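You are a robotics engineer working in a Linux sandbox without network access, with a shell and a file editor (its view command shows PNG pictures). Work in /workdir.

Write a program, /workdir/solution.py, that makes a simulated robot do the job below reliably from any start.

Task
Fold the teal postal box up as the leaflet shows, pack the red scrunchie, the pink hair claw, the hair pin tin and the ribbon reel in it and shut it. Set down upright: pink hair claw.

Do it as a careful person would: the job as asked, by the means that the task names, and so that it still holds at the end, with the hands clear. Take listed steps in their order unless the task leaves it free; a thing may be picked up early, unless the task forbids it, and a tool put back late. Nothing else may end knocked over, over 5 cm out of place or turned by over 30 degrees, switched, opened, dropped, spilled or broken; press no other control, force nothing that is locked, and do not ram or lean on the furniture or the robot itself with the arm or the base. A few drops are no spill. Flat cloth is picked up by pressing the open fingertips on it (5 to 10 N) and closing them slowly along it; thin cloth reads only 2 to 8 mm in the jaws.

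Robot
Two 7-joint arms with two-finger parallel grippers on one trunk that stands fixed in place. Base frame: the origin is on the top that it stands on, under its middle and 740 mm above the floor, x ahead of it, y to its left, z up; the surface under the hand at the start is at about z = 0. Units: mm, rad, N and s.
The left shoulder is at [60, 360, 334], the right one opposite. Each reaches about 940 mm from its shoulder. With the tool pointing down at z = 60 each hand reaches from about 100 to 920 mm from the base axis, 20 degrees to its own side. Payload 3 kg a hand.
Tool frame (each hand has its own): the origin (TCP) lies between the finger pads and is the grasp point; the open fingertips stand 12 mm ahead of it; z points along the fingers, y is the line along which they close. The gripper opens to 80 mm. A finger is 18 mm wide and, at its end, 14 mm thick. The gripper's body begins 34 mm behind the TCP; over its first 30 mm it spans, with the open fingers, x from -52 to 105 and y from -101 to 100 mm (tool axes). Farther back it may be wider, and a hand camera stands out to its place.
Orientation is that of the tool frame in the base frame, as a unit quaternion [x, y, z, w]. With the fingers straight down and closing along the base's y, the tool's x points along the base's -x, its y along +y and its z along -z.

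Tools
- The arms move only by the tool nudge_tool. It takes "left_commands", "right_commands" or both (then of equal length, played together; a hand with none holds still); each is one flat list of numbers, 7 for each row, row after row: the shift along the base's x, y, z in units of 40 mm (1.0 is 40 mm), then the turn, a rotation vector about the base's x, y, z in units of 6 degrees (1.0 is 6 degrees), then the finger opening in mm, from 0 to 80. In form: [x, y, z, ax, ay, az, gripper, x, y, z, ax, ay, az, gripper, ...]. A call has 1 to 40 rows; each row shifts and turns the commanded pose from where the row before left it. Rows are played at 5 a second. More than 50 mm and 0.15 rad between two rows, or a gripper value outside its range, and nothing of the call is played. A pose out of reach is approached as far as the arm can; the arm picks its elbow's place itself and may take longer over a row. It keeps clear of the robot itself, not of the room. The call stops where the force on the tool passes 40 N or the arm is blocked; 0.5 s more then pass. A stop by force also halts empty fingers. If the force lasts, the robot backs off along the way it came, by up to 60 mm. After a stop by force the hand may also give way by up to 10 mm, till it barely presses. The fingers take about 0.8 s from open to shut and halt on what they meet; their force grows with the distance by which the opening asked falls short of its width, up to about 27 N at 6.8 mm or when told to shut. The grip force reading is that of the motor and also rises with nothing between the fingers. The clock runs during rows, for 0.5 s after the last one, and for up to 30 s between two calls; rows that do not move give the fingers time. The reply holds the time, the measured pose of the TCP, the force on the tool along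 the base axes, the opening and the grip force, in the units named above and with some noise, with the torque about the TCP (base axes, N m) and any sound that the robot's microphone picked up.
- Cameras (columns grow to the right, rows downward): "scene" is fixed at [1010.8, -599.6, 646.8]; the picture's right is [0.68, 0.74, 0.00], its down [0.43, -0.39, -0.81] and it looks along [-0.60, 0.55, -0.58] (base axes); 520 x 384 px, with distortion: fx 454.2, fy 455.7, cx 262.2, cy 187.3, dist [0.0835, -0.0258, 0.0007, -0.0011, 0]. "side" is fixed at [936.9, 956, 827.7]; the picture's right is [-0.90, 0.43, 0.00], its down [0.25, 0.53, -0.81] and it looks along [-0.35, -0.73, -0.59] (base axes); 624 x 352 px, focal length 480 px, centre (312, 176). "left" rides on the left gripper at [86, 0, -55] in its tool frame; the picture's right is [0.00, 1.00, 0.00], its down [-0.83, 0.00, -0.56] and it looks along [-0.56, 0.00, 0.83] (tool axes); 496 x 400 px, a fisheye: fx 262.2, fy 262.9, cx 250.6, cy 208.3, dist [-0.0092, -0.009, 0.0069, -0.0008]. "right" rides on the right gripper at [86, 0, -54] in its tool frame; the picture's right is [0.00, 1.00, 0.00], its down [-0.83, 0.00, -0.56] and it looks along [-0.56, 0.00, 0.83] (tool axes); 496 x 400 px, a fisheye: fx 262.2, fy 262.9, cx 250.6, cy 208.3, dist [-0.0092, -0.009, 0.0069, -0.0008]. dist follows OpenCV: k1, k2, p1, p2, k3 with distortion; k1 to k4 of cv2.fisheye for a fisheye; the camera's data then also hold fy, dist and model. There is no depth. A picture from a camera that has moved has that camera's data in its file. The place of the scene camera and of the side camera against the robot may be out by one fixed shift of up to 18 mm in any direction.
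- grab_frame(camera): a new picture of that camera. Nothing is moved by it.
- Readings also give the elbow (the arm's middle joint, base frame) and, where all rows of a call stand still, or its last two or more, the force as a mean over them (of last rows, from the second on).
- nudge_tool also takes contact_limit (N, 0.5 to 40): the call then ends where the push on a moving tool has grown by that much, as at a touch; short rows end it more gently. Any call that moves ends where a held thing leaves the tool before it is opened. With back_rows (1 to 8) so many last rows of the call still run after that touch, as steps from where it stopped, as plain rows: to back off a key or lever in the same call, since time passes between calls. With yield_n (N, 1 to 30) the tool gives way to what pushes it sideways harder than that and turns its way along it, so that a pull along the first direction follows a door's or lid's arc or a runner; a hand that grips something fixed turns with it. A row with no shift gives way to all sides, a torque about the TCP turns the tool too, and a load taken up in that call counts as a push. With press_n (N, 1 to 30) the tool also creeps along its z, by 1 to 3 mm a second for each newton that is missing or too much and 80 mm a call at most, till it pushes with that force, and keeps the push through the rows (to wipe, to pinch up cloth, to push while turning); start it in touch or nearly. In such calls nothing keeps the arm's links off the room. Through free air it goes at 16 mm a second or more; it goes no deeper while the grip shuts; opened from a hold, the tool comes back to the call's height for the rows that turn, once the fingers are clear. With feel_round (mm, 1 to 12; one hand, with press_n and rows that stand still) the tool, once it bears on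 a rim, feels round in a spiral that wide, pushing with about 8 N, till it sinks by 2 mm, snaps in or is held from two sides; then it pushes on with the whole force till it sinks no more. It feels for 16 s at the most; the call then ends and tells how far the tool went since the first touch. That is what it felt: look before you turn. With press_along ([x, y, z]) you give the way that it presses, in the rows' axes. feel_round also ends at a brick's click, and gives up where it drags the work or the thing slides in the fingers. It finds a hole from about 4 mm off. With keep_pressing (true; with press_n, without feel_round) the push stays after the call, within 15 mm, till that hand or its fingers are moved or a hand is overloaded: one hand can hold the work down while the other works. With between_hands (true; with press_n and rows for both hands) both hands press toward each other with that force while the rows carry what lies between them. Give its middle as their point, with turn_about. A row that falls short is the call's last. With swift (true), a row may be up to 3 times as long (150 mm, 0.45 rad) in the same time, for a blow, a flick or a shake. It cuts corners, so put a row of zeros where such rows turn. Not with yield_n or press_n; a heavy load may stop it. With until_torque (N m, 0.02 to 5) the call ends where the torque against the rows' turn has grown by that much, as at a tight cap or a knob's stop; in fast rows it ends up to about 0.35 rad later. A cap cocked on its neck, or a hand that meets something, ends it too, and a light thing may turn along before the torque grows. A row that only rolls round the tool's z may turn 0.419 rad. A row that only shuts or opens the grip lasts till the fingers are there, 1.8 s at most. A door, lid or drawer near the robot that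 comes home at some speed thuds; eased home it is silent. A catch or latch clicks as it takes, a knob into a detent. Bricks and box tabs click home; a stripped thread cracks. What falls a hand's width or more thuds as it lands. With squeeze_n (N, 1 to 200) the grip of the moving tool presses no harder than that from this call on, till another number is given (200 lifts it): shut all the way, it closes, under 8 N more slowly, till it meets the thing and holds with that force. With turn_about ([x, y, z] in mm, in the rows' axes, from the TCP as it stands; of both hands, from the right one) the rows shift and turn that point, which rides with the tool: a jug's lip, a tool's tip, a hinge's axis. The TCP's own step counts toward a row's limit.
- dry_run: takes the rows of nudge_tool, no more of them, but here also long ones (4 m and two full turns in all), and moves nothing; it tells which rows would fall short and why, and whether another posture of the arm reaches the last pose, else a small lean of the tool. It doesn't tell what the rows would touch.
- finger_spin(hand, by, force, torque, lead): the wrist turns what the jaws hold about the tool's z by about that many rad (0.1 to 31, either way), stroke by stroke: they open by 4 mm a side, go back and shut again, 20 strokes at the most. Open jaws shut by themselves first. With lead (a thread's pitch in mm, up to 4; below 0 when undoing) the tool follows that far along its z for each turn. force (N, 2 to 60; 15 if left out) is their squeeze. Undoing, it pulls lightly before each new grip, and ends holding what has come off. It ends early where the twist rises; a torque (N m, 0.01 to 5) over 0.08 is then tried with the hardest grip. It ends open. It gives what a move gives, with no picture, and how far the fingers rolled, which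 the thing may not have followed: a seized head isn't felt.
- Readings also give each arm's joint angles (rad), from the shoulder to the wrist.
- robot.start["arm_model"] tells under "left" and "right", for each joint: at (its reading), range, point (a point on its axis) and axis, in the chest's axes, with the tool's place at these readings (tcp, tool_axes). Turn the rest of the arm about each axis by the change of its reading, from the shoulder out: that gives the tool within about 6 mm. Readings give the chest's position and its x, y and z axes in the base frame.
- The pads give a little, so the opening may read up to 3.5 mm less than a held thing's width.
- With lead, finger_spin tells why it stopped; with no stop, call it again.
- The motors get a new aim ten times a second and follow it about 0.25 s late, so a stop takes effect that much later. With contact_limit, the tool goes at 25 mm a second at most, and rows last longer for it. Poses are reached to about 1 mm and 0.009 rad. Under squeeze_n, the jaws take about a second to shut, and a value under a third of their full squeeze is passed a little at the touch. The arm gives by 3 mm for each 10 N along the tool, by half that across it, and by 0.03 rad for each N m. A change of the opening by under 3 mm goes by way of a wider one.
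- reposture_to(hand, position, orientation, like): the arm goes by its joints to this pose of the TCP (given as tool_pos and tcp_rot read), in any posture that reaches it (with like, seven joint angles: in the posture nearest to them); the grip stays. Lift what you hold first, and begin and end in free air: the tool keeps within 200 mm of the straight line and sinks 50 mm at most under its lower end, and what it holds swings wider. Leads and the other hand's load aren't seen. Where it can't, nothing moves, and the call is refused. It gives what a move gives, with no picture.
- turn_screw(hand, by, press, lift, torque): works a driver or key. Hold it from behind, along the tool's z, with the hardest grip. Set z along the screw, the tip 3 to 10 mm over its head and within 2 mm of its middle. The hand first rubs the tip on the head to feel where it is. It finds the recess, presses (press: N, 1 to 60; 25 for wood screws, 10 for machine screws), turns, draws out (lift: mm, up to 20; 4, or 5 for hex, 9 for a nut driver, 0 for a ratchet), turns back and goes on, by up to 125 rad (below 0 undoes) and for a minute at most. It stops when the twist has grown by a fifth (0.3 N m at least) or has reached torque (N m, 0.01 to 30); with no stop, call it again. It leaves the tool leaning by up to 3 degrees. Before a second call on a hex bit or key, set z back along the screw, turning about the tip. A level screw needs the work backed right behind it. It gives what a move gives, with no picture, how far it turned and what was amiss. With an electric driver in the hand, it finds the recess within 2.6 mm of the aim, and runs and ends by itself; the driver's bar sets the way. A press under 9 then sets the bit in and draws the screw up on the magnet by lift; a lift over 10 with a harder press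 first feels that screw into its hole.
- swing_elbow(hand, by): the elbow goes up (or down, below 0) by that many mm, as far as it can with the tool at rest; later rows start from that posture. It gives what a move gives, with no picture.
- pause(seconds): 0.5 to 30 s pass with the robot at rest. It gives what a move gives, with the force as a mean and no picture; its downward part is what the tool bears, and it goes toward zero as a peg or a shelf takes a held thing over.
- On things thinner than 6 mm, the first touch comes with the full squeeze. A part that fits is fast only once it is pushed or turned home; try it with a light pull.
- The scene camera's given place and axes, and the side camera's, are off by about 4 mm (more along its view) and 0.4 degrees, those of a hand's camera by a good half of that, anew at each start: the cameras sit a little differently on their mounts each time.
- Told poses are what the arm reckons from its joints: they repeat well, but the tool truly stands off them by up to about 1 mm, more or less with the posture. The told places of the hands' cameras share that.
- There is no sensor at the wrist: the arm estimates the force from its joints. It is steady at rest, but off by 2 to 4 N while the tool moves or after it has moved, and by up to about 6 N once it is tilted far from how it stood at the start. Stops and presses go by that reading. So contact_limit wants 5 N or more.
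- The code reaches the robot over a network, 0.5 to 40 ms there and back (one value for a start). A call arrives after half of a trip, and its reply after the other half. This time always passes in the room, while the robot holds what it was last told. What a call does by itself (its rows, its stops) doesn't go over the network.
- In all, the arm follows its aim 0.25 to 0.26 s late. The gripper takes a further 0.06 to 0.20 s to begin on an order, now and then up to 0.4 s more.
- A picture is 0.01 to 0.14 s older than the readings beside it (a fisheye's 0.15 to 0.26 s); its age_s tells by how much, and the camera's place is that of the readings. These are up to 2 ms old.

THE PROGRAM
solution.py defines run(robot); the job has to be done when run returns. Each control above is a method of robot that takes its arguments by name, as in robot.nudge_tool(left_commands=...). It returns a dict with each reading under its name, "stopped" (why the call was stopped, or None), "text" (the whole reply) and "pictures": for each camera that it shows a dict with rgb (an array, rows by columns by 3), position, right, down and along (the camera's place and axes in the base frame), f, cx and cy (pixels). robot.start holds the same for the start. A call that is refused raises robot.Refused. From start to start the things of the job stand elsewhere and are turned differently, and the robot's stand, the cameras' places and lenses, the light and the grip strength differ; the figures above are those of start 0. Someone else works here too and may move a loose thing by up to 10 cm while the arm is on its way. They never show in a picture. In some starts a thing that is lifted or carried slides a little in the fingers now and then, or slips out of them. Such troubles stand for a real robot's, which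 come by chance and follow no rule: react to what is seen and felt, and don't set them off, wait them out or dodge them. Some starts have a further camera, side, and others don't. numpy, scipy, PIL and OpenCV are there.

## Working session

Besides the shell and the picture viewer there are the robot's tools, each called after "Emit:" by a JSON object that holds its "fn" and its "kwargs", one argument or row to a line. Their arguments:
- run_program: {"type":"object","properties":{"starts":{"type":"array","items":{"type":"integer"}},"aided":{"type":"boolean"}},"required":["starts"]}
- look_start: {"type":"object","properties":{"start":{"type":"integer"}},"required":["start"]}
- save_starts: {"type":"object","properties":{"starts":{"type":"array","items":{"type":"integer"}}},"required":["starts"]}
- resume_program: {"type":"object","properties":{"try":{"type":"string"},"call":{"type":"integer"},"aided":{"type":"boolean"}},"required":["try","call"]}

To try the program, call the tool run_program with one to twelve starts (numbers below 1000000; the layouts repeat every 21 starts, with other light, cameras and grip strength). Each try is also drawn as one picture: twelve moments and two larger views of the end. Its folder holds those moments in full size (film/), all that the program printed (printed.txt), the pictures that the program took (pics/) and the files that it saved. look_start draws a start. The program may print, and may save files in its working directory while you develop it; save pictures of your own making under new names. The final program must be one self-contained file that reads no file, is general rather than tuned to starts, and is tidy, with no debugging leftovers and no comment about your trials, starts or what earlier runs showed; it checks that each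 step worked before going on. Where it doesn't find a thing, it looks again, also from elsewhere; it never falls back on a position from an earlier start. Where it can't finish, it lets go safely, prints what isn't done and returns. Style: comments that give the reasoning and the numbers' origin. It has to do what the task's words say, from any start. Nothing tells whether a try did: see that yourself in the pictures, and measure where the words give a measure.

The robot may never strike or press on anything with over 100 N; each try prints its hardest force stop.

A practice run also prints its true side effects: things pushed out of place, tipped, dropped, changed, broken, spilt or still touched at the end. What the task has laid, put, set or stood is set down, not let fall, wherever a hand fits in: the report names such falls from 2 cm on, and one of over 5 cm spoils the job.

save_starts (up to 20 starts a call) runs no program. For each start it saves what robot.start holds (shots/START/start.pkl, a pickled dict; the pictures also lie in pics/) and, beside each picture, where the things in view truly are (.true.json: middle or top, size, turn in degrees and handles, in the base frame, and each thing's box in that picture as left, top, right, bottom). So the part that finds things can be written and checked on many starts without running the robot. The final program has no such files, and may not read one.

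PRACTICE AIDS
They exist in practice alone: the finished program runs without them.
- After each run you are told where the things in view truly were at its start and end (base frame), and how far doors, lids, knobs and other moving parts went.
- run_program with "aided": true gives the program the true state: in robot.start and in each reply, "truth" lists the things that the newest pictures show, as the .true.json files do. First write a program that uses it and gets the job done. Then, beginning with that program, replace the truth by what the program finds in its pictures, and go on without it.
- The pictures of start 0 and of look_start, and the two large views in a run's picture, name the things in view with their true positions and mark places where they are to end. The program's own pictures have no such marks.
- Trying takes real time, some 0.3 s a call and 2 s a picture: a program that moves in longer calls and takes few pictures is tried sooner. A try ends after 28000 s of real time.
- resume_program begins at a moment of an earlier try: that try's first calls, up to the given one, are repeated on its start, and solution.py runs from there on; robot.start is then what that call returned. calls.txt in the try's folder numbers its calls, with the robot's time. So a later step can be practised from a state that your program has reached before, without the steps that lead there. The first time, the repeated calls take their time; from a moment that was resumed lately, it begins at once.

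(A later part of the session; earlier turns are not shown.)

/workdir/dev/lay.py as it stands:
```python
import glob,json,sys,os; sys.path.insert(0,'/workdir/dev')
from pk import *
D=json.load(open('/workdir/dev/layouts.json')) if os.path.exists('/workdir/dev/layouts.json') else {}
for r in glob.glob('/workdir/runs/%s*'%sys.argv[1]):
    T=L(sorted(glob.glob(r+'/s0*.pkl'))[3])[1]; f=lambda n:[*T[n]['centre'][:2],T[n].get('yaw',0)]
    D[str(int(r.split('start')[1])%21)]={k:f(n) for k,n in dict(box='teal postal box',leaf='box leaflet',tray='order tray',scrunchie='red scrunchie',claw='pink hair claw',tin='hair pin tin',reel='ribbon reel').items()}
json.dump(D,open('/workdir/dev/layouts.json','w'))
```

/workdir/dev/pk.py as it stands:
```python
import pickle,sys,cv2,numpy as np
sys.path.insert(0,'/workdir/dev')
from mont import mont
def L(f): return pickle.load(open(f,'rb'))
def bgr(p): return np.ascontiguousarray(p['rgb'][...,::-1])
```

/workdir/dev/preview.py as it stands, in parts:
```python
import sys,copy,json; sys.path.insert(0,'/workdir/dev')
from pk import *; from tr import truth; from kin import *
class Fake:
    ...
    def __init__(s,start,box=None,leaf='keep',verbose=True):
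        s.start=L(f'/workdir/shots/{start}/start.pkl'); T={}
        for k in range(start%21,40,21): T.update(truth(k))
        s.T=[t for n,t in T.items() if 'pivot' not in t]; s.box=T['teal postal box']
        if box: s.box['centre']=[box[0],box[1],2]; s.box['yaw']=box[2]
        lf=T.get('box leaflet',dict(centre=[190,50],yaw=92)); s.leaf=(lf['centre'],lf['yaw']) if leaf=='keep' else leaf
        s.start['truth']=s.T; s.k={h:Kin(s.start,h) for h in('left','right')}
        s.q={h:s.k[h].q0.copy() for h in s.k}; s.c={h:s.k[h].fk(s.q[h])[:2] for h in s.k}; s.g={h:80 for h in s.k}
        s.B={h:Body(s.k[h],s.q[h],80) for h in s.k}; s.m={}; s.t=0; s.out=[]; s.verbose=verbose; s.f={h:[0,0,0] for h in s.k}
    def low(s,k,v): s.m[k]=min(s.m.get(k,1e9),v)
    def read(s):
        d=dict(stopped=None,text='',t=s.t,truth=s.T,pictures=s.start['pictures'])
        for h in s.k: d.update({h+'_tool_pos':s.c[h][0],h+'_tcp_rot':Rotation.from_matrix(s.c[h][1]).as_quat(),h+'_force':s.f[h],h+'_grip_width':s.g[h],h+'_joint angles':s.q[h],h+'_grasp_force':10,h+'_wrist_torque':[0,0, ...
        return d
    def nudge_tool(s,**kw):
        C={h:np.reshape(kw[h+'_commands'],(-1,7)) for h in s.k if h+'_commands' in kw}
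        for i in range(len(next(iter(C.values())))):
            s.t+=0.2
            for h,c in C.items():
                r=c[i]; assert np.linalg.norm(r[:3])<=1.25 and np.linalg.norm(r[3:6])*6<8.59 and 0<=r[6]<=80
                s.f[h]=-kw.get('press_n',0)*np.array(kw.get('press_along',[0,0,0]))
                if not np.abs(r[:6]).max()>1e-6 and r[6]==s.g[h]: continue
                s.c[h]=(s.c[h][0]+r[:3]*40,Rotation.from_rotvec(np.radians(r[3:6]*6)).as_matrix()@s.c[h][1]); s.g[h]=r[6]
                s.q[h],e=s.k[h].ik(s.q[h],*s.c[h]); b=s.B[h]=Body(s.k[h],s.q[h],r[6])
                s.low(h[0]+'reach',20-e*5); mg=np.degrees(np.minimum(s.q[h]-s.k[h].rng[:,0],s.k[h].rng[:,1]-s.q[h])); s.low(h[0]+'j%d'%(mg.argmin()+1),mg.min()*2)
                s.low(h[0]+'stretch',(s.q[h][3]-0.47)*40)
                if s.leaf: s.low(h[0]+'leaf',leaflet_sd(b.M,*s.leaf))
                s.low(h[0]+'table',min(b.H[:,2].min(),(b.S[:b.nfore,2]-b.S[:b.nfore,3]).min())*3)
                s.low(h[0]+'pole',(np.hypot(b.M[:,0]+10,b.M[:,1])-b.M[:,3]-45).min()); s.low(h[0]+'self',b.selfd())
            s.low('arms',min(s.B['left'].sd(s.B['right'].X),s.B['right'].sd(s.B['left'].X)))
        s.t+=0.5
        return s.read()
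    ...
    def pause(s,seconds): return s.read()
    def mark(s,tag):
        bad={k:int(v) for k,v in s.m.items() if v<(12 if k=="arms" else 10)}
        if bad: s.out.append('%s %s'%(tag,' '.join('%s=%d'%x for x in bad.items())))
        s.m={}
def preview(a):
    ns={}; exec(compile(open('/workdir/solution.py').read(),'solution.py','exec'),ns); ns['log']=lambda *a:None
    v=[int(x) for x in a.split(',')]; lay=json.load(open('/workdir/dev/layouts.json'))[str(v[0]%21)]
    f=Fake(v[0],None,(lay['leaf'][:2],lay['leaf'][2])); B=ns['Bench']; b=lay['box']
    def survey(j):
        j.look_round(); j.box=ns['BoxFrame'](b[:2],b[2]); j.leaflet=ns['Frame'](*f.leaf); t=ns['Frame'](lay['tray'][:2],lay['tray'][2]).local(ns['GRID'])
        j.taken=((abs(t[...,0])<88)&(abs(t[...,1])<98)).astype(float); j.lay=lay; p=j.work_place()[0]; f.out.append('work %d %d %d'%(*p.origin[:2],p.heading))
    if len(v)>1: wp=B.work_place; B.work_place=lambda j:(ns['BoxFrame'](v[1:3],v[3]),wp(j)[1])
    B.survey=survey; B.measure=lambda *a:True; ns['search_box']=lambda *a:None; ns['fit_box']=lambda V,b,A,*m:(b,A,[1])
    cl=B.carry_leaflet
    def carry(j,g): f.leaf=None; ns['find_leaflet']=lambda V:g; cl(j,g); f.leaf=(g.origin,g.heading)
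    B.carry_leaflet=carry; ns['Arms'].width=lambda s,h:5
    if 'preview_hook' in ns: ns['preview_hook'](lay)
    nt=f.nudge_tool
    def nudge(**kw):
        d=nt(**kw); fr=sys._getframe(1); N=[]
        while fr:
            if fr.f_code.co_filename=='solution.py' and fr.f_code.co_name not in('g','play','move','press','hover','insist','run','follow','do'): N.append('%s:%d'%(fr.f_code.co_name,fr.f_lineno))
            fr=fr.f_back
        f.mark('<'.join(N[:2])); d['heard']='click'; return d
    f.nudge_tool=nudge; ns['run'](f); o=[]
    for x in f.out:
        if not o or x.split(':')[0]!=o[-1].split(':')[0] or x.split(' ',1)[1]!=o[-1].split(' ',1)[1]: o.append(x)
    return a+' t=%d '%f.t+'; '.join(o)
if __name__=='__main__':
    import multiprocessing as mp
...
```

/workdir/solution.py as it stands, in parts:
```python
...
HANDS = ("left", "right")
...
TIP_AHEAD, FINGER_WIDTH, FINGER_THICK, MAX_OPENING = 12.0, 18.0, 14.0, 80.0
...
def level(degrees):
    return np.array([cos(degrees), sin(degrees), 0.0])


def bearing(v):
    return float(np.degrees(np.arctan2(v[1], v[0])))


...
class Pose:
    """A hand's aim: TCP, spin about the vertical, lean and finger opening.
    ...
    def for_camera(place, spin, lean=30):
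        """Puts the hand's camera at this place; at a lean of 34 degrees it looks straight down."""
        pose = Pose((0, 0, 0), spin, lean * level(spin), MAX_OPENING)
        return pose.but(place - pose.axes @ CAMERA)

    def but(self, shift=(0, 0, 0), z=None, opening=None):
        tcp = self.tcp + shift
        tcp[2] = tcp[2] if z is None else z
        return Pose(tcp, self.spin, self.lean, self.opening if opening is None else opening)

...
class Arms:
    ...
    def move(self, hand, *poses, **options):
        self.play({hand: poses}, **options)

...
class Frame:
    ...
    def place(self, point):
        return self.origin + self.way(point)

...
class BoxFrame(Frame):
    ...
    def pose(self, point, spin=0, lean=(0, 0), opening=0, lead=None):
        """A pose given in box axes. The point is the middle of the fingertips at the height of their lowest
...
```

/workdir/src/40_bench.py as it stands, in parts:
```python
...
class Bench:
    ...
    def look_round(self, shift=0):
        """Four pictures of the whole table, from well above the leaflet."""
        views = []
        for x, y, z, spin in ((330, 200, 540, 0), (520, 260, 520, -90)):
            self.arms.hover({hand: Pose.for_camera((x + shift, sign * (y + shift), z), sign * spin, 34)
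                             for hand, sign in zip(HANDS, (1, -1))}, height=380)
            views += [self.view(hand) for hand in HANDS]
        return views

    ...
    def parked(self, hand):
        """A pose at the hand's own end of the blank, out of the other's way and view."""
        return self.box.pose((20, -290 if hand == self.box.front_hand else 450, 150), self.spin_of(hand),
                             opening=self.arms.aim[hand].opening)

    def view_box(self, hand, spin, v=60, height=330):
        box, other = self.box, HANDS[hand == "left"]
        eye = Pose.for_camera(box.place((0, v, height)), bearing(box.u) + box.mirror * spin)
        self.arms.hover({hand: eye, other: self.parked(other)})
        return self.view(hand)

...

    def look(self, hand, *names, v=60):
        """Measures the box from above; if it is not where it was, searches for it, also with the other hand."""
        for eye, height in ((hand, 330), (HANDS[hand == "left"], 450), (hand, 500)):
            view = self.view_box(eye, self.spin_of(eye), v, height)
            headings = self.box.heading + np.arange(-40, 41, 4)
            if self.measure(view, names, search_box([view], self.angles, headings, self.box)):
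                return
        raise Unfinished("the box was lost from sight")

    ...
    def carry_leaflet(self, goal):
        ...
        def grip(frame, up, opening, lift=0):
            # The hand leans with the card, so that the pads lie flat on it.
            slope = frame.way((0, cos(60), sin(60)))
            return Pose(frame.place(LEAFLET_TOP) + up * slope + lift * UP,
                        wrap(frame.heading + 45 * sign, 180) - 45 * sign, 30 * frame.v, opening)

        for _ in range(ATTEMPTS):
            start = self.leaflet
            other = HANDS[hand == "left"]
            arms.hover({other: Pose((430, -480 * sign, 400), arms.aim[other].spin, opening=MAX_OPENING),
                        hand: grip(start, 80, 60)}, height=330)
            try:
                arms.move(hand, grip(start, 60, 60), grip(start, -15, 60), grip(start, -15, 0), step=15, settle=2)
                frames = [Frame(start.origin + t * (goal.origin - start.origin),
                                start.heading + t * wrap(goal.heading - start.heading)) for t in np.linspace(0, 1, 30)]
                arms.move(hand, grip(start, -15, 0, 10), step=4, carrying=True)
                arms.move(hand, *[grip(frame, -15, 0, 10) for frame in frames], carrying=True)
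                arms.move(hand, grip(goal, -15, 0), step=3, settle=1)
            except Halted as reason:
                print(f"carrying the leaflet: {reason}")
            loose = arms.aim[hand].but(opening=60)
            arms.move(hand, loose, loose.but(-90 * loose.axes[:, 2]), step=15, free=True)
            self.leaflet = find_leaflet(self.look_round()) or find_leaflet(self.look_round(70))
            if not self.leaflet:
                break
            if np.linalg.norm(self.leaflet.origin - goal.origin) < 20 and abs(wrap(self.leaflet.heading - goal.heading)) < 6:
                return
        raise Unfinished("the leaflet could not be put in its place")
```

```bash
cd /workdir && sed -i "s/    D\[str/    T.setdefault('order tray',dict(centre=list(np.mean([T[n]['centre'] for n in('red scrunchie','pink hair claw','hair pin tin','ribbon reel')],0)),yaw=T['pink hair claw']['yaw']))\n    D[str/" dev/lay.py && python3 dev/lay.py 065 && cat dev/layouts.json && time python3 dev/preview.py 0 2 8 19
```

```text
{"0": {"box": [460.0, 44.0, -23.0], "leaf": [177.0, 85.0, 94.0], "tray": [431.0, -299.0, 90.0], "scrunchie": [477.0, -258.0, 0], "claw": [476.0, -340.0, 90.0], "tin": [386.0, -340.0, 90.0], "reel": [387.0, -258.0, 90.0]}, "19": {"box": [490.0, -102.0, 48.0], "leaf": [169.0, -220.0, 136.0], "tray": [649.0, -401.0, 118.0], "scrunchie": [670.0, -343.0, 0], "claw": [708.0, -416.0, 118.0], "tin": [628.0, -458.0, 118.0], "reel": [590.0, -385.0, 118.0]}, "2": {"box": [70.0, -178.0, 177.0], "leaf": [470.0, -99.0, -98.0], "tray": [142.25, 185.75, -83.0], "scrunchie": [102.0, 140.0, 0], "claw": [93.0, 221.0, -83.0], "tin": [182.0, 232.0, -83.0], "reel": [192.0, 150.0, -83.0]}, "8": {"box": [536.0, 65.0, -48.0], "leaf": [331.0, 374.0, 49.0], "tray": [279.0, -88.5, 45.0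], "scrunchie": [340.0, -91.0, 0], "claw": [282.0, -149.0, 45.0], "tin": [218.0, -86.0, 45.0], "reel": [276.0, -28.0, 45.0]}}0 t=409 work 516 48 4; view_box:569<look:587 rreach=-8 rstretch=-4; view_box:569<calibrate:602 rreach=-2157 rj4=0 rstretch=-14 rleaf=-15 rj2=0; view_box:569<calibrate:602 rreach=-2082 rj2=0 rstretch=-14 rleaf=-2 rtable=-4 rj4=0; view_box:569<calibrate:602 rreach=-719 rj4=0 rstretch=-14 rleaf=-25; view_box:569<calibrate:602 rreach=-2275 rj2=0 rstretch=-14 rleaf=-82 rtable=-68; raise_side:785 arms=-62 rreach=-2224 rj2=0 rstretch=-14 rleaf=-84 rtable=-161; hold:731<raise_side:788 arms=-85; lift_edge:746<raise_side:790 rreach=-865 rj2=0 rstretch=-14 rleaf=-9 rtable=-157 arms=-84; lift_edge:747<raise_side:790 rreach=-661 rj2=0 rstretch=-14 rleaf=0 rtable=-132 arms=-73; lift_edge:751<raise_side:790 rreach=-593 rj2=0 rstretch=-14 rtable=-123 arms=-40; lift_edge:753<raise_side:790 arms=-33; lift_edge:756<raise_side:790 rreach=-836 rj2=0 rstretch=-14 rtable=-158 arms=-31; lift_edge:758<raise_side:790 rreach=-777 rj2=0 rstretch=-14 rtable=-152 arms=-22; lift_edge:751<raise_side:790 rreach=-675 rj2=0 rstretch=-14 rtable=-137 arms=-14; lift_edge:753<raise_side:790 arms=-4; lift_edge:756<raise_side:790 rreach=-844 rj2=0 rstretch=-14 rtable=-157 arms=-6; lift_edge:758<raise_side:790 rreach=-783 rj2=0 rstretch=-14 rtable=-151 arms=-2; lift_edge:762<raise_side:790 rreach=-991 rj2=0 rstretch=-14 rtable=-164 arms=1; raise_side:795 rreach=-1214 rj2=0 rstretch=-14 rtable=-163 arms=11; raise_side:796 rreach=-1606 rj2=0 rstretch=-14 rtable=-155; raise_side:800 rreach=-1582 rj2=0 rstretch=-14 rtable=-140; view_box:569<look:587 rreach=-1867 rj2=0 rstretch=-14 rleaf=5 rtable=-127; raise_side:783 rreach=-1723 rj2=0 rstretch=-14 rtable=-136; raise_side:785 arms=-7 rreach=-1487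 rj2=0 rstretch=-14 rtable=-134; hold:731<raise_side:788 rreach=-1313 rj2=0 rstretch=-14 rtable=-145 arms=-7; hold:732<raise_side:788 arms=-7; hold:734<raise_side:788 arms=-7 rreach=-1228 rj2=0 rstretch=-14 rtable=-144; lift_edge:746<raise_side:790 arms=7; lift_edge:753<raise_side:790 arms=8; lift_edge:756<raise_side:790 arms=0; lift_edge:758<raise_side:790 arms=3; lift_edge:751<raise_side:790 arms=7; lift_edge:753<raise_side:790 arms=8; lift_edge:756<raise_side:790 arms=0; lift_edge:758<raise_side:790 arms=3; lift_edge:762<raise_side:790 arms=-19; raise_side:795 arms=-3; raise_side:796 arms=-6; raise_side:797 arms=-5; raise_side:800 arms=-6; view_box:569<look:587 rreach=-2339 rj2=0 rstretch=-14 rtable=-137; fold_ears:832 rreach=-2330 rj2=0 rstretch=-14 rtable=-115; fold_ear:817<fold_ears:839 rreach=-1659 rj2=0 rstretch=-14 rtable=-122; fold_ear:818<fold_ears:839 rreach=-1639 rj2=0 rstretch=-14 rtable=-143; fold_ear:819<fold_ears:839 rreach=-1697 rj2=0 rstretch=-14 rtable=-194; fold_ear:823<fold_ears:839 rreach=-1724 rj2=0 rstretch=-14 rtable=-192; fold_ear:817<fold_ears:839 rreach=-2349 rj2=0 rstretch=-14 rtable=-41; fold_ear:818<fold_ears:839 rreach=-2383 rj2=0 rstretch=-14; fold_ear:819<fold_ears:839 rreach=-2243 rj2=0 rstretch=-14 rtable=1; fold_ear:823<fold_ears:839 rreach=-2154 rj2=0 rstretch=-14 rtable=4; view_box:569<look:587 rreach=-2157 rj2=0 rstretch=-14 rtable=-26 rj4=0; fold_ears:832 rreach=-2340 rj2=0 rstretch=-14 rtable=-11; fold_ears:833 rreach=-2306 rj2=0 rstretch=-14 rtable=-18; hold:731<fold_ears:835 rreach=-2163 rj2=0 rstretch=-14 rtable=-57; view_box:569<look:587 rreach=-2348 rj2=0 rstretch=-14 rtable=-43; roll_front:857 rreach=-2338 rj2=0 rstretch=-14 rtable=-63; lift_edge:746<roll_front:861 rreach=-2078 rj2=0 rstretch=-14 rtable=-94; lift_edge:747<roll_front:861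 rreach=-1999 rj2=0 rstretch=-14 rtable=-98; lift_edge:751<roll_front:861 rreach=-1995 rj2=0 rstretch=-14 rtable=-98; lift_edge:756<roll_front:861 rreach=-2031 rj2=0 rstretch=-14 rtable=-96; lift_edge:758<roll_front:861 rreach=-2042 rj2=0 rstretch=-14 rtable=-89; lift_edge:751<roll_front:861 rreach=-2029 rj2=0 rstretch=-14 rtable=-101; lift_edge:756<roll_front:861 rreach=-2029 rj2=0 rstretch=-14 rtable=-99; lift_edge:758<roll_front:861 rreach=-2042 rj2=0 rstretch=-14 rtable=-90; lift_edge:762<roll_front:861 rreach=-2152 rj2=0 rstretch=-14 rtable=-77; roll_front:865 rreach=-2100 rj2=0 rstretch=-14 rtable=-101; roll_front:866 rreach=-2009 rj2=0 rstretch=-14 rtable=-101; roll_front:868 rreach=-1979 rj2=0 rstretch=-14 rtable=-76; roll_front:870 rreach=-1907 rj2=0 rstretch=-14 rtable=-109; roll_front:876 rreach=-1724 rj2=0 rstretch=-14 rtable=-112; seat_tabs:904<roll_front:877 rreach=-1728 rj2=0 rstretch=-14 rtable=-112; seat_tabs:920<roll_front:877 rreach=-1815 rj2=0 rstretch=-14 rtable=-119; seat_tabs:925<roll_front:877 rreach=-1739 rj2=0 rstretch=-14 rtable=-115; roll_front:882 rreach=-1737 rj2=0 rstretch=-14 rtable=-110; roll_front:883 rreach=-1953 rj2=0 rstretch=-14 rtable=-108; roll_front:885 rreach=-2020 rj2=0 rstretch=-14 rtable=-98; view_box:569<look:587 rreach=-2427 rj2=0 rstretch=-14 rtable=-79; fold_wing:957 rreach=-2417 rj2=0 rstretch=-14 rtable=-9; fold_wing:958 arms=-7 rreach=-1714 rj2=0 rstretch=-14 rtable=-130; hold:731<fold_wing:961 arms=8; lift_edge:746<fold_wing:963 rreach=-1335 rj2=0 rstretch=-14 rtable=-160 arms=8; lift_edge:747<fold_wing:963 rreach=-1233 rj2=0 rstretch=-14 rtable=-171 arms=-59; lift_edge:751<fold_wing:963 rreach=-1195 rj2=0 rstretch=-14 rleaf=8 rtable=-174 arms=-66; lift_edge:753<fold_wing:963 arms=-64; lift_edge:756<fold_wing:963 rreach=-1263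 rj2=0 rstretch=-14 rleaf=-6 rtable=-173 arms=-59; lift_edge:758<fold_wing:963 rreach=-1308 rj2=0 rstretch=-14 rleaf=-10 rtable=-166 arms=-45; lift_edge:762<fold_wing:963 rreach=-1458 rj2=0 rstretch=-14 rleaf=-17 rtable=-152 arms=-46; fold_over:940<fold_wing:964 rreach=-1639 rj2=0 rstretch=-14 rleaf=-15 rtable=-142 arms=-50; fold_over:941<fold_wing:964 arms=-49; fold_over:943<fold_wing:964 rreach=-1610 rj2=0 rstretch=-14 rleaf=-17 rtable=-143 arms=-50; fold_over:944<fold_wing:964 rreach=-1579 rj2=0 rstretch=-14 rleaf=-24 rtable=-177 arms=-48; fold_over:947<fold_wing:964 rreach=-1732 rj2=0 rstretch=-14 rleaf=-44 rtable=-170 arms=-39; fold_wing:966 arms=-46 rreach=-1914 rj2=0 rstretch=-14 rleaf=-38 rtable=-99; view_box:569<look:587 rreach=-2264 rj2=0 rstretch=-14 rleaf=-20 rtable=0 arms=-55; fold_wing:957 arms=-29 rreach=-2275 rj2=0 rstretch=-14 rleaf=-88 rtable=-64; fold_wing:958 arms=-21 rreach=-1992 rj2=0 rstretch=-14 rleaf=-69 rtable=-147 rpole=-12; hold:731<fold_wing:961 rreach=-1723 rj2=0 rstretch=-14 rleaf=-72 rtable=-165 rpole=-15 arms=-32; hold:732<fold_wing:961 arms=-31; lift_edge:746<fold_wing:963 arms=-31; fold_over:940<fold_wing:964 arms=-31; fold_wing:966 rreach=-2123 rj2=0 rstretch=-14 rleaf=-93 rtable=-157 rpole=-9 arms=-19; view_box:569<look:587 rreach=-2135 rj2=0 rstretch=-14 rleaf=-80 rtable=-11 arms=-51; fold_flap:975 arms=-31 rreach=-2059 rj2=0 rstretch=-14 rleaf=-86 rtable=-135 rpole=8; fold_flap:976 rreach=-1715 rj2=0 rstretch=-14 rleaf=-68 rtable=-184 rpole=-2; hold:731<fold_flap:979 rreach=-1449 rj2=0 rstretch=-14 rleaf=-67 rtable=-199 rpole=-2; lift_edge:746<fold_flap:981 arms=-4; lift_edge:747<fold_flap:981 arms=-6; lift_edge:751<fold_flap:981 arms=-5; lift_edge:756<fold_flap:981 arms=-4; lift_edge:758<fold_flap:981 arms=6; fold_over:940<fold_flap:982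 arms=0; fold_over:944<fold_flap:982 arms=-5; fold_over:947<fold_flap:982 arms=0; fold_flap:983 rreach=-1671 rj2=0 rstretch=-14 rleaf=-89 rtable=-195 arms=-52; view_box:569<look:587 rreach=-2252 rj2=0 rstretch=-14 rleaf=-30 rtable=-87 arms=-8
2 t=489 work 510 -50 180; carry_leaflet:697 lreach=-50 lstretch=0; carry_leaflet:700 lreach=-855 lj4=0 lstretch=-14 ltable=-29; carry_leaflet:703 lreach=-848 lj4=0 lstretch=-14 ltable=-12; carry_leaflet:704 lreach=-2062 lj2=0 lstretch=-14 ltable=-65; carry_leaflet:705 lreach=-1738 lj2=0 lstretch=-14; carry_leaflet:709 lreach=-1685 lj2=0 lstretch=-14; look_round:531<carry_leaflet:710 lreach=-5563 lj2=0 lstretch=-14 lpole=-17 lj1=0; look_round:531<carry_leaflet:710 lreach=-6150 lj1=0 lstretch=-14; drag:642<bring_blank:676 lreach=-5907 lj1=0 lstretch=-14; drag:643<bring_blank:676 lreach=-4492 lj1=0 lstretch=-14 lpole=-58 lj4=0; drag:646<bring_blank:676 lreach=-5650 lj1=0 lstretch=-14 lleaf=-84 ltable=-73 lj4=0 lj2=0; drag:646<bring_blank:676 lreach=-2810 lj1=0 lstretch=-14 lleaf=-26; view_box:569<look:587 lreach=-3233 lj1=0 lstretch=-14 lleaf=-19; view_box:569<calibrate:602 lreach=-3123 lj1=0 lstretch=-14 lleaf=3; view_box:569<calibrate:602 lreach=-3400 lj1=0 lstretch=-14 lleaf=-43; view_box:569<calibrate:602 lreach=-3558 lj1=0 lstretch=-14 lleaf=-50; view_box:569<calibrate:602 lreach=-4058 lj1=0 lstretch=-14 lleaf=-94 ltable=-163; view_box:569<calibrate:602 lreach=-3340 lj1=0 lstretch=-14 lleaf=-94 ltable=-163; view_box:569<calibrate:602 lreach=-3498 lj1=0 lstretch=-14 lleaf=-94 ltable=-153; raise_side:785 lreach=-3253 lj1=0 lstretch=-14 lleaf=-94 ltable=-163; raise_side:785 lreach=-3717 lj1=0 lstretch=-14 lleaf=-95 ltable=-163; lift_edge:746<raise_side:790 lreach=-2489 lj1=0 lstretch=-14 lleaf=-94 ltable=-163; lift_edge:746<raise_side:790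 lreach=-3960 lj1=0 lstretch=-14 lleaf=-94 ltable=-163 lj7=0; lift_edge:747<raise_side:790 lreach=-2489 lj1=0 lstretch=-14 lleaf=-94 ltable=-163; lift_edge:747<raise_side:790 lreach=-4004 lj1=0 lstretch=-14 lleaf=-94 ltable=-120 lj5=0 lj7=0; lift_edge:751<raise_side:790 lreach=-194 lj1=0; lift_edge:756<raise_side:790 lreach=-183 lj1=0; lift_edge:758<raise_side:790 lreach=-147 lj1=0; lift_edge:751<raise_side:790 lreach=-194 lj1=0; lift_edge:756<raise_side:790 lreach=-183 lj1=0; lift_edge:758<raise_side:790 lreach=-147 lj1=0; lift_edge:762<raise_side:790 lreach=-110 lj1=0; raise_side:795 lj1=3 lleaf=-35 lj2=8; raise_side:796 lj2=8 lleaf=-42; raise_side:800 lleaf=-39; view_box:569<look:587 lreach=-295 lj1=0 lleaf=-21; raise_side:783 lreach=-127 lj1=0 lleaf=-12; raise_side:785 lleaf=-9; hold:731<raise_side:788 lleaf=6; hold:734<raise_side:788 lleaf=5; raise_side:796 arms=3; view_box:569<look:587 lleaf=3; fold_ear:819<fold_ears:839 lreach=-54 lj1=0 lj7=0; fold_ear:823<fold_ears:839 lreach=-10 lj1=0; fold_ear:817<fold_ears:839 lreach=-224 lj1=0 lj7=0; fold_ear:818<fold_ears:839 lreach=-502 lj1=0; fold_ear:819<fold_ears:839 lreach=-332 lj1=0 lj7=0; view_box:569<look:587 lreach=-569 lj1=0; fold_ears:832 lreach=-351 lj1=0; hold:731<fold_ears:835 lleaf=-8; view_box:569<look:587 lleaf=4; lift_edge:746<roll_front:861 lleaf=-1; lift_edge:747<roll_front:861 lleaf=-4; lift_edge:756<roll_front:861 lleaf=0; lift_edge:751<roll_front:861 lleaf=-2; lift_edge:756<roll_front:861 lleaf=2; roll_front:865 lleaf=2; roll_front:866 lleaf=-28; roll_front:868 lleaf=-49 arms=3; roll_front:870 lleaf=-37; roll_front:874 arms=11; hold:731<roll_front:875 arms=11; roll_front:876 lleaf=-1; seat_tabs:904<roll_front:877 lleaf=-1; seat_tabs:920<roll_front:877 lleaf=-8; seat_tabs:925<roll_front:877 lleaf=-1; roll_front:882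 lleaf=5; roll_front:883 lleaf=8; fold_wing:957 lreach=-15 lj1=0; fold_wing:958 arms=6 lreach=-546 lj1=0; hold:731<fold_wing:961 arms=0; hold:732<fold_wing:961 arms=2; hold:734<fold_wing:961 arms=1; lift_edge:746<fold_wing:963 lreach=-592 lj1=0 arms=0; lift_edge:747<fold_wing:963 lreach=-596 lj1=0 arms=4; lift_edge:751<fold_wing:963 lreach=-595 lj1=0 arms=5; lift_edge:753<fold_wing:963 arms=5; lift_edge:756<fold_wing:963 lreach=-592 lj1=0 arms=-3; lift_edge:758<fold_wing:963 lreach=-586 lj1=0 arms=0; lift_edge:762<fold_wing:963 lreach=-581 lj1=0 arms=-29; fold_over:940<fold_wing:964 lreach=-537 lj1=0 arms=-8; fold_over:943<fold_wing:964 lreach=-424 lj1=0; fold_over:944<fold_wing:964 lreach=-415 lj1=0 arms=7; fold_over:947<fold_wing:964 lreach=-403 lj1=0 arms=7; fold_wing:966 lreach=-218 lj1=0 lleaf=-25; view_box:569<look:587 lleaf=-22; fold_wing:957 lj1=0; fold_wing:958 arms=6 lreach=-521 lj1=0; hold:731<fold_wing:961 lreach=-548 lj1=0; lift_edge:746<fold_wing:963 arms=6; lift_edge:751<fold_wing:963 arms=7; lift_edge:756<fold_wing:963 arms=5; lift_edge:758<fold_wing:963 arms=10; fold_over:944<fold_wing:964 arms=-12; fold_over:947<fold_wing:964 arms=-5; fold_wing:966 lreach=-532 lj1=0 lleaf=-15; view_box:569<look:587 lleaf=-34; fold_flap:975 lleaf=-6; fold_flap:976 lreach=-438 lj1=0; hold:731<fold_flap:979 lreach=-493 lj1=0; fold_flap:983 lreach=-467 lj1=0 lleaf=-45; view_box:569<look:587 lleaf=-35
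8 t=409 work 558 123 -41; view_box:569<look:587 lreach=-18 lstretch=-2 rreach=-311 rstretch=-1; view_box:569<calibrate:602 arms=-69 lreach=-1357 lj4=0 lstretch=-14 lleaf=-46 ltable=-219 rreach=-2061 rj4=0 rstretch=-14 rtable=-12 lj2=0 rj2=0; view_box:569<calibrate:602 arms=-75 lreach=-2764 lj2=0 lstretch=-14 ltable=-28; view_box:569<calibrate:602 arms=-77 lreach=-2625 lj2=0 lstretch=-14; view_box:569<calibrate:602 arms=-79 lreach=-1753 lj2=0 lstretch=-14 lleaf=-7 ltable=-157 rreach=-2081 rj2=0 rstretch=-14 rtable=-111 rj4=0; view_box:569<calibrate:602 rreach=-328 rj4=0 rstretch=-14; view_box:569<calibrate:602 arms=2 rreach=-307 rstretch=-3; view_box:569<look:587 lreach=-17 lstretch=-4 lleaf=8 rreach=-11 rstretch=3 arms=-10; raise_side:783 arms=-10; raise_side:784 lreach=-2201 lj4=0 lstretch=-14 lleaf=-44 ltable=-170 lj2=0; raise_side:785 lreach=-2835 lj2=0 lstretch=-14 lleaf=-35; lift_edge:746<raise_side:790 lreach=-4464 lj2=0 lstretch=-14 lleaf=-78; lift_edge:747<raise_side:790 lreach=-5897 lj2=0 lstretch=-14 lleaf=-61 ltable=-56; lift_edge:751<raise_side:790 lreach=-2332 lj2=0 lstretch=-14 lpole=-43 arms=-76; lift_edge:753<raise_side:790 arms=-76; lift_edge:756<raise_side:790 lreach=-2420 lj2=0 lstretch=-14 lpole=-35 arms=-55; lift_edge:758<raise_side:790 lreach=-2398 lj2=0 lstretch=-14 lpole=0; lift_edge:751<raise_side:790 lreach=-2388 lj2=0 lstretch=-14 lpole=0; lift_edge:756<raise_side:790 lreach=-2386 lj2=0 lstretch=-14 lpole=5; lift_edge:758<raise_side:790 lreach=-2396 lj2=0 lstretch=-14; lift_edge:762<raise_side:790 lreach=-2440 lj2=0 lstretch=-14; raise_side:795 lreach=-2483 lj2=0 lstretch=-14; raise_side:796 lreach=-2413 lj2=0 lstretch=-14; raise_side:800 lreach=-2336 lj2=0 lstretch=-14; view_box:569<look:587 lreach=-2834 lj2=0 lstretch=-14 arms=-11; fold_ears:832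 arms=-63 lreach=-2810 lj2=0 lstretch=-14 ltable=-140; fold_ears:833 arms=-49 lreach=-1652 lj2=0 lstretch=-14 ltable=-128; hold:731<fold_ears:835 lreach=-1575 lj2=0 lstretch=-14 ltable=-146 arms=-54; hold:732<fold_ears:835 arms=-50; fold_ear:817<fold_ears:839 arms=-51; fold_ear:818<fold_ears:839 arms=-65; fold_ear:819<fold_ears:839 arms=-86 rj7=0; fold_ear:823<fold_ears:839 rj7=6 arms=-86; fold_ear:817<fold_ears:839 arms=-79 rreach=-56 rj7=0 rpole=-79; fold_ear:818<fold_ears:839 rreach=-24 rj7=0 rpole=-70 arms=-88; fold_ear:819<fold_ears:839 rpole=-74 arms=-98; fold_ear:823<fold_ears:839 rpole=-8 arms=-99; view_box:569<look:587 lreach=-1677 lj2=0 lstretch=-14 lleaf=-33 ltable=-167 arms=-72; fold_ears:832 lreach=-1437 lj4=0 lstretch=-14 lleaf=-38 ltable=-211 lj2=0; fold_ear:817<fold_ears:839 lreach=-1357 lj2=0 lstretch=-14 ltable=-213; fold_ear:818<fold_ears:839 lreach=-1343 lj2=0 lstretch=-14 ltable=-220; fold_ear:819<fold_ears:839 lreach=-1646 lj2=0 lstretch=-14 ltable=-212; fold_ear:823<fold_ears:839 lreach=-1731 lj2=0 lstretch=-14 ltable=-163; fold_ear:817<fold_ears:839 lreach=-2299 lj2=0 lstretch=-14 lleaf=-23 ltable=-46; fold_ear:818<fold_ears:839 lreach=-2275 lj2=0 lstretch=-14 lleaf=-26 ltable=-4; fold_ear:819<fold_ears:839 lreach=-2248 lj2=0 lstretch=-14 lleaf=-23 ltable=-39; fold_ear:823<fold_ears:839 lreach=-2252 lj2=0 lstretch=-14 ltable=-39; view_box:569<look:587 lreach=-2095 lj2=0 lstretch=-14 ltable=-5; roll_front:858 lreach=-1903 lj2=0 lstretch=-14 ltable=-16; hold:731<roll_front:860 lreach=-1845 lj2=0 lstretch=-14 ltable=-33 arms=3; hold:732<roll_front:860 arms=3; hold:734<roll_front:860 arms=2 lreach=-1768 lj2=0 lstretch=-14 ltable=-32; lift_edge:746<roll_front:861 arms=4; lift_edge:756<roll_front:861 arms=-3; lift_edge:758<roll_front:861 arms=4; lift_edge:756<roll_front:861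 arms=-3; lift_edge:758<roll_front:861 arms=4; lift_edge:762<roll_front:861 arms=2; roll_front:865 arms=2; roll_front:866 arms=-40; roll_front:868 arms=-42; square_sides:894<roll_front:869 lreach=-1877 lj2=0 lstretch=-14 ltable=-105 arms=-41; square_sides:895<roll_front:869 lreach=-1748 lj2=0 lstretch=-14 ltable=-105 arms=-36; square_sides:896<roll_front:869 arms=-36; square_sides:898<roll_front:869 lreach=-1743 lj2=0 lstretch=-14 ltable=-108 arms=-36; square_sides:899<roll_front:869 arms=-36; roll_front:870 arms=-74; roll_front:872 lreach=-1778 lj2=0 lstretch=-14 ltable=-104 arms=-74; roll_front:874 arms=-76 lreach=-1774 lj2=0 lstretch=-14 ltable=-96; hold:731<roll_front:875 lreach=-1726 lj2=0 lstretch=-14 ltable=-123 arms=-75; hold:732<roll_front:875 arms=-73; roll_front:876 arms=-74; seat_tabs:904<roll_front:877 arms=-76; seat_tabs:920<roll_front:877 arms=-85; seat_tabs:925<roll_front:877 arms=-78; roll_front:881 lreach=-1774 lj2=0 lstretch=-14 ltable=-133 arms=-75; roll_front:882 arms=-25; roll_front:883 arms=-22; view_box:569<look:587 lreach=-2013 lj2=0 lstretch=-14 ltable=-121; fold_wing:956 lreach=-1789 lj2=0 lstretch=-14 ltable=-155; fold_wing:957 arms=-99; fold_wing:958 arms=-82 rreach=-144 rstretch=-4; hold:731<fold_wing:961 lreach=-590 lj2=0 lstretch=-14 ltable=-159 arms=-74; hold:732<fold_wing:961 arms=-74; hold:734<fold_wing:961 arms=-74 lreach=-494 lj2=0 lstretch=-14 ltable=-158; lift_edge:746<fold_wing:963 rreach=-190 rstretch=-4 arms=-105; lift_edge:747<fold_wing:963 rreach=-195 rstretch=-4 arms=-95; lift_edge:751<fold_wing:963 rreach=-194 rstretch=-4 arms=-93; lift_edge:753<fold_wing:963 arms=-87; lift_edge:756<fold_wing:963 rreach=-192 rstretch=-4 arms=-110; lift_edge:758<fold_wing:963 rreach=-181 rstretch=-4 arms=-106; lift_edge:762<fold_wing:963 rreach=-169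 rstretch=-4 arms=-74; fold_over:940<fold_wing:964 rreach=-136 rstretch=-4 arms=-94; fold_over:941<fold_wing:964 arms=-64; fold_over:943<fold_wing:964 rreach=-83 rstretch=-4 arms=-84; fold_over:944<fold_wing:964 rreach=-54 rstretch=-4 arms=-105; fold_over:947<fold_wing:964 rreach=-52 rstretch=-4 arms=-104; fold_wing:966 arms=-97; view_box:569<look:587 lreach=-2749 lj2=0 lstretch=-14 ltable=-160 arms=-80; fold_wing:956 arms=-65 lreach=-2605 lj2=0 lstretch=-14 ltable=-106; fold_wing:957 arms=-65; fold_wing:958 arms=-27 rreach=-89 rstretch=-2; hold:731<fold_wing:961 rreach=-103 rstretch=-2 arms=-45; hold:732<fold_wing:961 arms=-37; lift_edge:746<fold_wing:963 lreach=-1524 lj2=0 lstretch=-14 ltable=-117 arms=-45; lift_edge:747<fold_wing:963 lreach=-1530 lj2=0 lstretch=-14 ltable=-139 arms=-53; lift_edge:751<fold_wing:963 lreach=-1275 lj2=0 lstretch=-14 ltable=-144 arms=-56; lift_edge:753<fold_wing:963 arms=-56; lift_edge:756<fold_wing:963 lreach=-1193 lj2=0 lstretch=-14 ltable=-149 arms=-73; lift_edge:758<fold_wing:963 lreach=-1021 lj2=0 lstretch=-14 ltable=-151 arms=-78; lift_edge:762<fold_wing:963 lreach=-1066 lj2=0 lstretch=-14 ltable=-151 arms=-78; fold_over:940<fold_wing:964 lreach=-955 lj2=0 lstretch=-14 ltable=-156 arms=-87 lj7=3; fold_over:941<fold_wing:964 arms=-33; fold_over:943<fold_wing:964 lreach=-37 lj7=3 lstretch=-3 arms=-28; fold_over:944<fold_wing:964 lj7=8; fold_wing:966 rreach=-94 rstretch=-2 arms=-9; view_box:569<look:587 lj7=0; fold_flap:976 arms=-2 rstretch=9; hold:731<fold_flap:979 rreach=5 rstretch=-3 arms=3; lift_edge:746<fold_flap:981 arms=0; lift_edge:747<fold_flap:981 arms=-4; lift_edge:751<fold_flap:981 arms=-3; lift_edge:756<fold_flap:981 arms=0; lift_edge:758<fold_flap:981 arms=8; fold_flap:983 rreach=-1555 rj2=0 rstretch=-14 rtable=-95; view_box:569<look:587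 rreach=-2182 rj2=0 rstretch=-14 rtable=4 arms=-22
19 t=409 work 485 -57 46; view_box:569<look:587 lreach=-1111 lj4=0 lself=0 lj2=0; view_box:569<calibrate:602 lreach=-1031 lj2=0 lj4=0; view_box:569<calibrate:602 arms=0; view_box:569<calibrate:602 arms=0 lreach=-994 lj2=0 lself=0 lj4=0; raise_side:785 arms=-16 lreach=-1311 lj2=0 lj4=0; hold:731<raise_side:788 arms=-6; hold:732<raise_side:788 arms=6; lift_edge:746<raise_side:790 arms=-33; lift_edge:747<raise_side:790 arms=-38; lift_edge:751<raise_side:790 arms=-39; lift_edge:758<raise_side:790 arms=-34; lift_edge:751<raise_side:790 arms=-41; lift_edge:758<raise_side:790 arms=-34; lift_edge:762<raise_side:790 arms=-8; view_box:569<look:587 lreach=-1092 lself=0 lj4=0 lj2=0; raise_side:784 lreach=-1186 lj2=0 lj4=0; raise_side:785 arms=-11; hold:731<raise_side:788 arms=-14; hold:732<raise_side:788 arms=-13; hold:734<raise_side:788 arms=-15; lift_edge:746<raise_side:790 arms=-16; lift_edge:747<raise_side:790 arms=-8; lift_edge:751<raise_side:790 arms=-9; lift_edge:756<raise_side:790 arms=-26; lift_edge:758<raise_side:790 arms=-19; lift_edge:751<raise_side:790 arms=-13; lift_edge:756<raise_side:790 arms=-26; lift_edge:758<raise_side:790 arms=-19; lift_edge:762<raise_side:790 arms=-27; raise_side:795 arms=-9; raise_side:796 arms=-2; raise_side:797 arms=7; raise_side:800 arms=-24; view_box:569<look:587 arms=-8; fold_ears:832 lj4=2; view_box:569<look:587 lreach=-1052 lj4=0 lself=0 lj2=0; fold_ears:832 lreach=-1230 lj2=0 lself=9 lj4=0; fold_ear:819<fold_ears:839 lj7=0; fold_ear:823<fold_ears:839 lj7=7; fold_ear:817<fold_ears:839 lreach=-132 lpole=-95 lj7=0; fold_ear:818<fold_ears:839 lreach=-110 lj7=0 lpole=-102; fold_ear:819<fold_ears:839 lj7=4 lpole=-103; fold_ear:823<fold_ears:839 lpole=4; roll_front:870 arms=6; roll_front:874 arms=5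; hold:731<roll_front:875 arms=-18; roll_front:876 arms=-19; seat_tabs:904<roll_front:877 arms=-6; roll_front:881 arms=-6; view_box:569<look:587 rj7=8; fold_over:940<fold_wing:964 rleaf=-3; fold_over:943<fold_wing:964 rleaf=0; fold_flap:974 lj4=2; lift_edge:746<fold_flap:981 lj4=1; lift_edge:762<fold_flap:981 lj4=0; fold_over:940<fold_flap:982 lreach=-51 lj4=0 lpole=-3 lj5=1; fold_over:943<fold_flap:982 lpole=-1; fold_over:944<fold_flap:982 lpole=-44 arms=-20; fold_over:947<fold_flap:982 lpole=-35 arms=-13; fold_flap:983 arms=6
real	0m20.518s
user	0m35.256s
sys	0m0.198s
```

```bash
cd /workdir && python3 - <<'E'
s=open('dev/preview.py').read()
s=s.replace("s.q[h],e=s.k[h].ik(s.q[h],*s.c[h]); b=","q,e=s.k[h].ik(s.q[h],*s.c[h])\n                if e>3: s.low(h[0]+'REACH',-1); continue\n                s.q[h]=q; b=")
s=s.replace("s.low(h[0]+'reach',20-e*5); ","")
a=s.index("    def mark("); b=s.index("def preview(")
s=s[:a]+'''    def mark(s,tag):
        for k,v in s.m.items():
            if v<(1 if k=="arms" else 6):
                d=s.res.setdefault(re.sub(r':\\d+','',tag).split('<')[-1],{})
                if v<d.get(k,(99,))[0]: d[k]=(v,re.findall(r'\\d+',tag)[0])
        s.m={}
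'''+s[b:]
s=s.replace("s.out=[]; s.verbose","s.out=[]; s.res={}; s.verbose").replace("import sys,copy,json;","import sys,copy,json,re;")
a=s.index("    for x in f.out:"); b=s.index("if __name__")
s=s[:a]+"    return (a+' t=%d '%f.t+' '.join(f.out)+' '+'; '.join(n+' '+' '.join('%s=%d@%s'%(k,*x) for k,x in d.items()) for n,d in f.res.items()))[:700]\n"+s[b:]
s=s.replace("    if len(v)>1: wp","    if len(v)>4: f.noleaf=True\n    if len(v)>1: wp").replace("if s.leaf: s.low","if s.leaf and not hasattr(s,'noleaf'): s.low")
open('dev/preview.py','w').write(s)
s=open('src/40_bench.py').read()
s=s.replace('''    def view_box(self, hand, spin, v=60, height=330):
        box, other = self.box, HANDS[hand == "left"]
        eye = Pose.for_camera(box.place((0, v, height)), bearing(box.u) + box.mirror * spin)
''','''    def view_box(self, hand, spin, v=40, height=250):
        """A picture from above the box; a lean of 12 degrees brings the edge behind the camera into it."""
        other = HANDS[hand == "left"]
        eye = self.box.pose((0, v, height), spin, 12 * level(spin)[:2], MAX_OPENING)
''').replace("def look(self, hand, *names, v=60)","def look(self, hand, *names, v=40)").replace('((hand, 330), (HANDS[hand == "left"], 450), (hand, 500))','((hand, 250), (HANDS[hand == "left"], 330), (hand, 400))')
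s=s.replace('(20, -290 if hand == self.box.front_hand else 450, 150)','(20, -270 if hand == self.box.front_hand else 370, 130)')
s=s.replace("hand: grip(start, 80, 60)}, height=330)","hand: grip(start, 20, 60)}, height=285)").replace("arms.move(hand, grip(start, 60, 60), grip(start, -15, 60)","arms.move(hand, grip(start, 20, 60), grip(start, -15, 60)").replace("loose.but(-90 * loose.axes[:, 2])","loose.but(-35 * loose.axes[:, 2])")
s=s.replace("for hand, sign in zip(HANDS, (1, -1))}, height=380)","for hand, sign in zip(HANDS, (1, -1))}, height=320)")
open('src/40_bench.py','w').write(s)
E
sed -n '/^def run/,$p' solution.py | tail -n +3 > tmp/body; sh dev/mk < tmp/body; python3 dev/preview.py 0 2 8 19; grep -n "    def \(raise_side\|fold_ear\|fold_ears\|roll_front\|fold_over\|fold_wing\|fold_flap\|lift_edge\|carry_leaflet\|drag\)(" solution.py | cut -d'(' -f1 | tr -s ' ' | tr '\n' ' '
```

```text
0 t=405 work 516 48 4 roll_front arms=-19@877
2 t=439 work 510 -50 180 
8 t=405 work 558 123 -41 fold_ears rj7=0@820 rpole=-59@818 rREACH=-1@818; roll_front arms=-19@877; fold_wing arms=-79@944 rREACH=-1@959 rstretch=0@967 lREACH=-1@941 lstretch=0@944; fold_flap arms=-4@748 rstretch=-8@984 rREACH=-1@984; look rREACH=-1@570 arms=-52@570
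19 t=405 work 485 -57 46 look lREACH=-1@570 lj4=1@570 arms=-8@570; calibrate lREACH=-1@570 lj4=3@570; raise_side lREACH=-1@786 lj4=0@786 arms=-27@763; fold_ears lj4=3@833 lREACH=-1@833 lj7=0@820 lpole=-94@820; roll_front arms=-19@877; fold_wing rleaf=-4@941; fold_flap lj4=0@941 lREACH=-1@941 lpole=-44@945 lj5=1@941 arms=-20@945
629: def drag 684: def carry_leaflet 737: def lift_edge 778: def raise_side 806: def fold_ear 829: def fold_ears 854: def roll_front 930: def fold_over 951: def fold_wing 971: def fold_flap 
```

```bash
cd /workdir && sed -n 872,879p solution.py && tail -12 solution.py
```

```text
        loose = arms.aim[holder].but(opening=70)
        arms.move(holder, loose.but(UP * 8), loose.tips_at(66), step=8, free=True)
        hold = self.holder(0, 75, -90).but(opening=70)
        arms.hover({holder: hold}, height=60)
        self.hold(holder, hold, 15)
        self.follow([(-71, 16, 0, 29), (-79, 14, 0, 21)], step=4, settle=1)
        seated = self.seat_tabs()
        self.angles.update({name: 90 for name in ("front", "rim", "inner", ("side", FAR), ("side", NEAR),
    return job
Job=globals().get('Job',Folder)
def run(robot):
    job=Job(Spy(robot)); a=job.arms
    job.survey(); place,stand=job.work_place(); log('place',place.origin,place.heading)
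    if stand: job.carry_leaflet(stand)
    job.insist('move',job.bring_blank,place); job.insist('cal',job.calibrate)
    for s in(FAR,NEAR): job.insist('side',job.raise_side,s)
    for e in(FRONT,BACK): job.insist('ears',job.fold_ears,e)
    if not job.roll_front(): return
    for s in(NEAR,FAR): job.insist('wing',job.fold_wing,s)
    job.insist('flap',job.fold_flap); note(job,'end',True)
```

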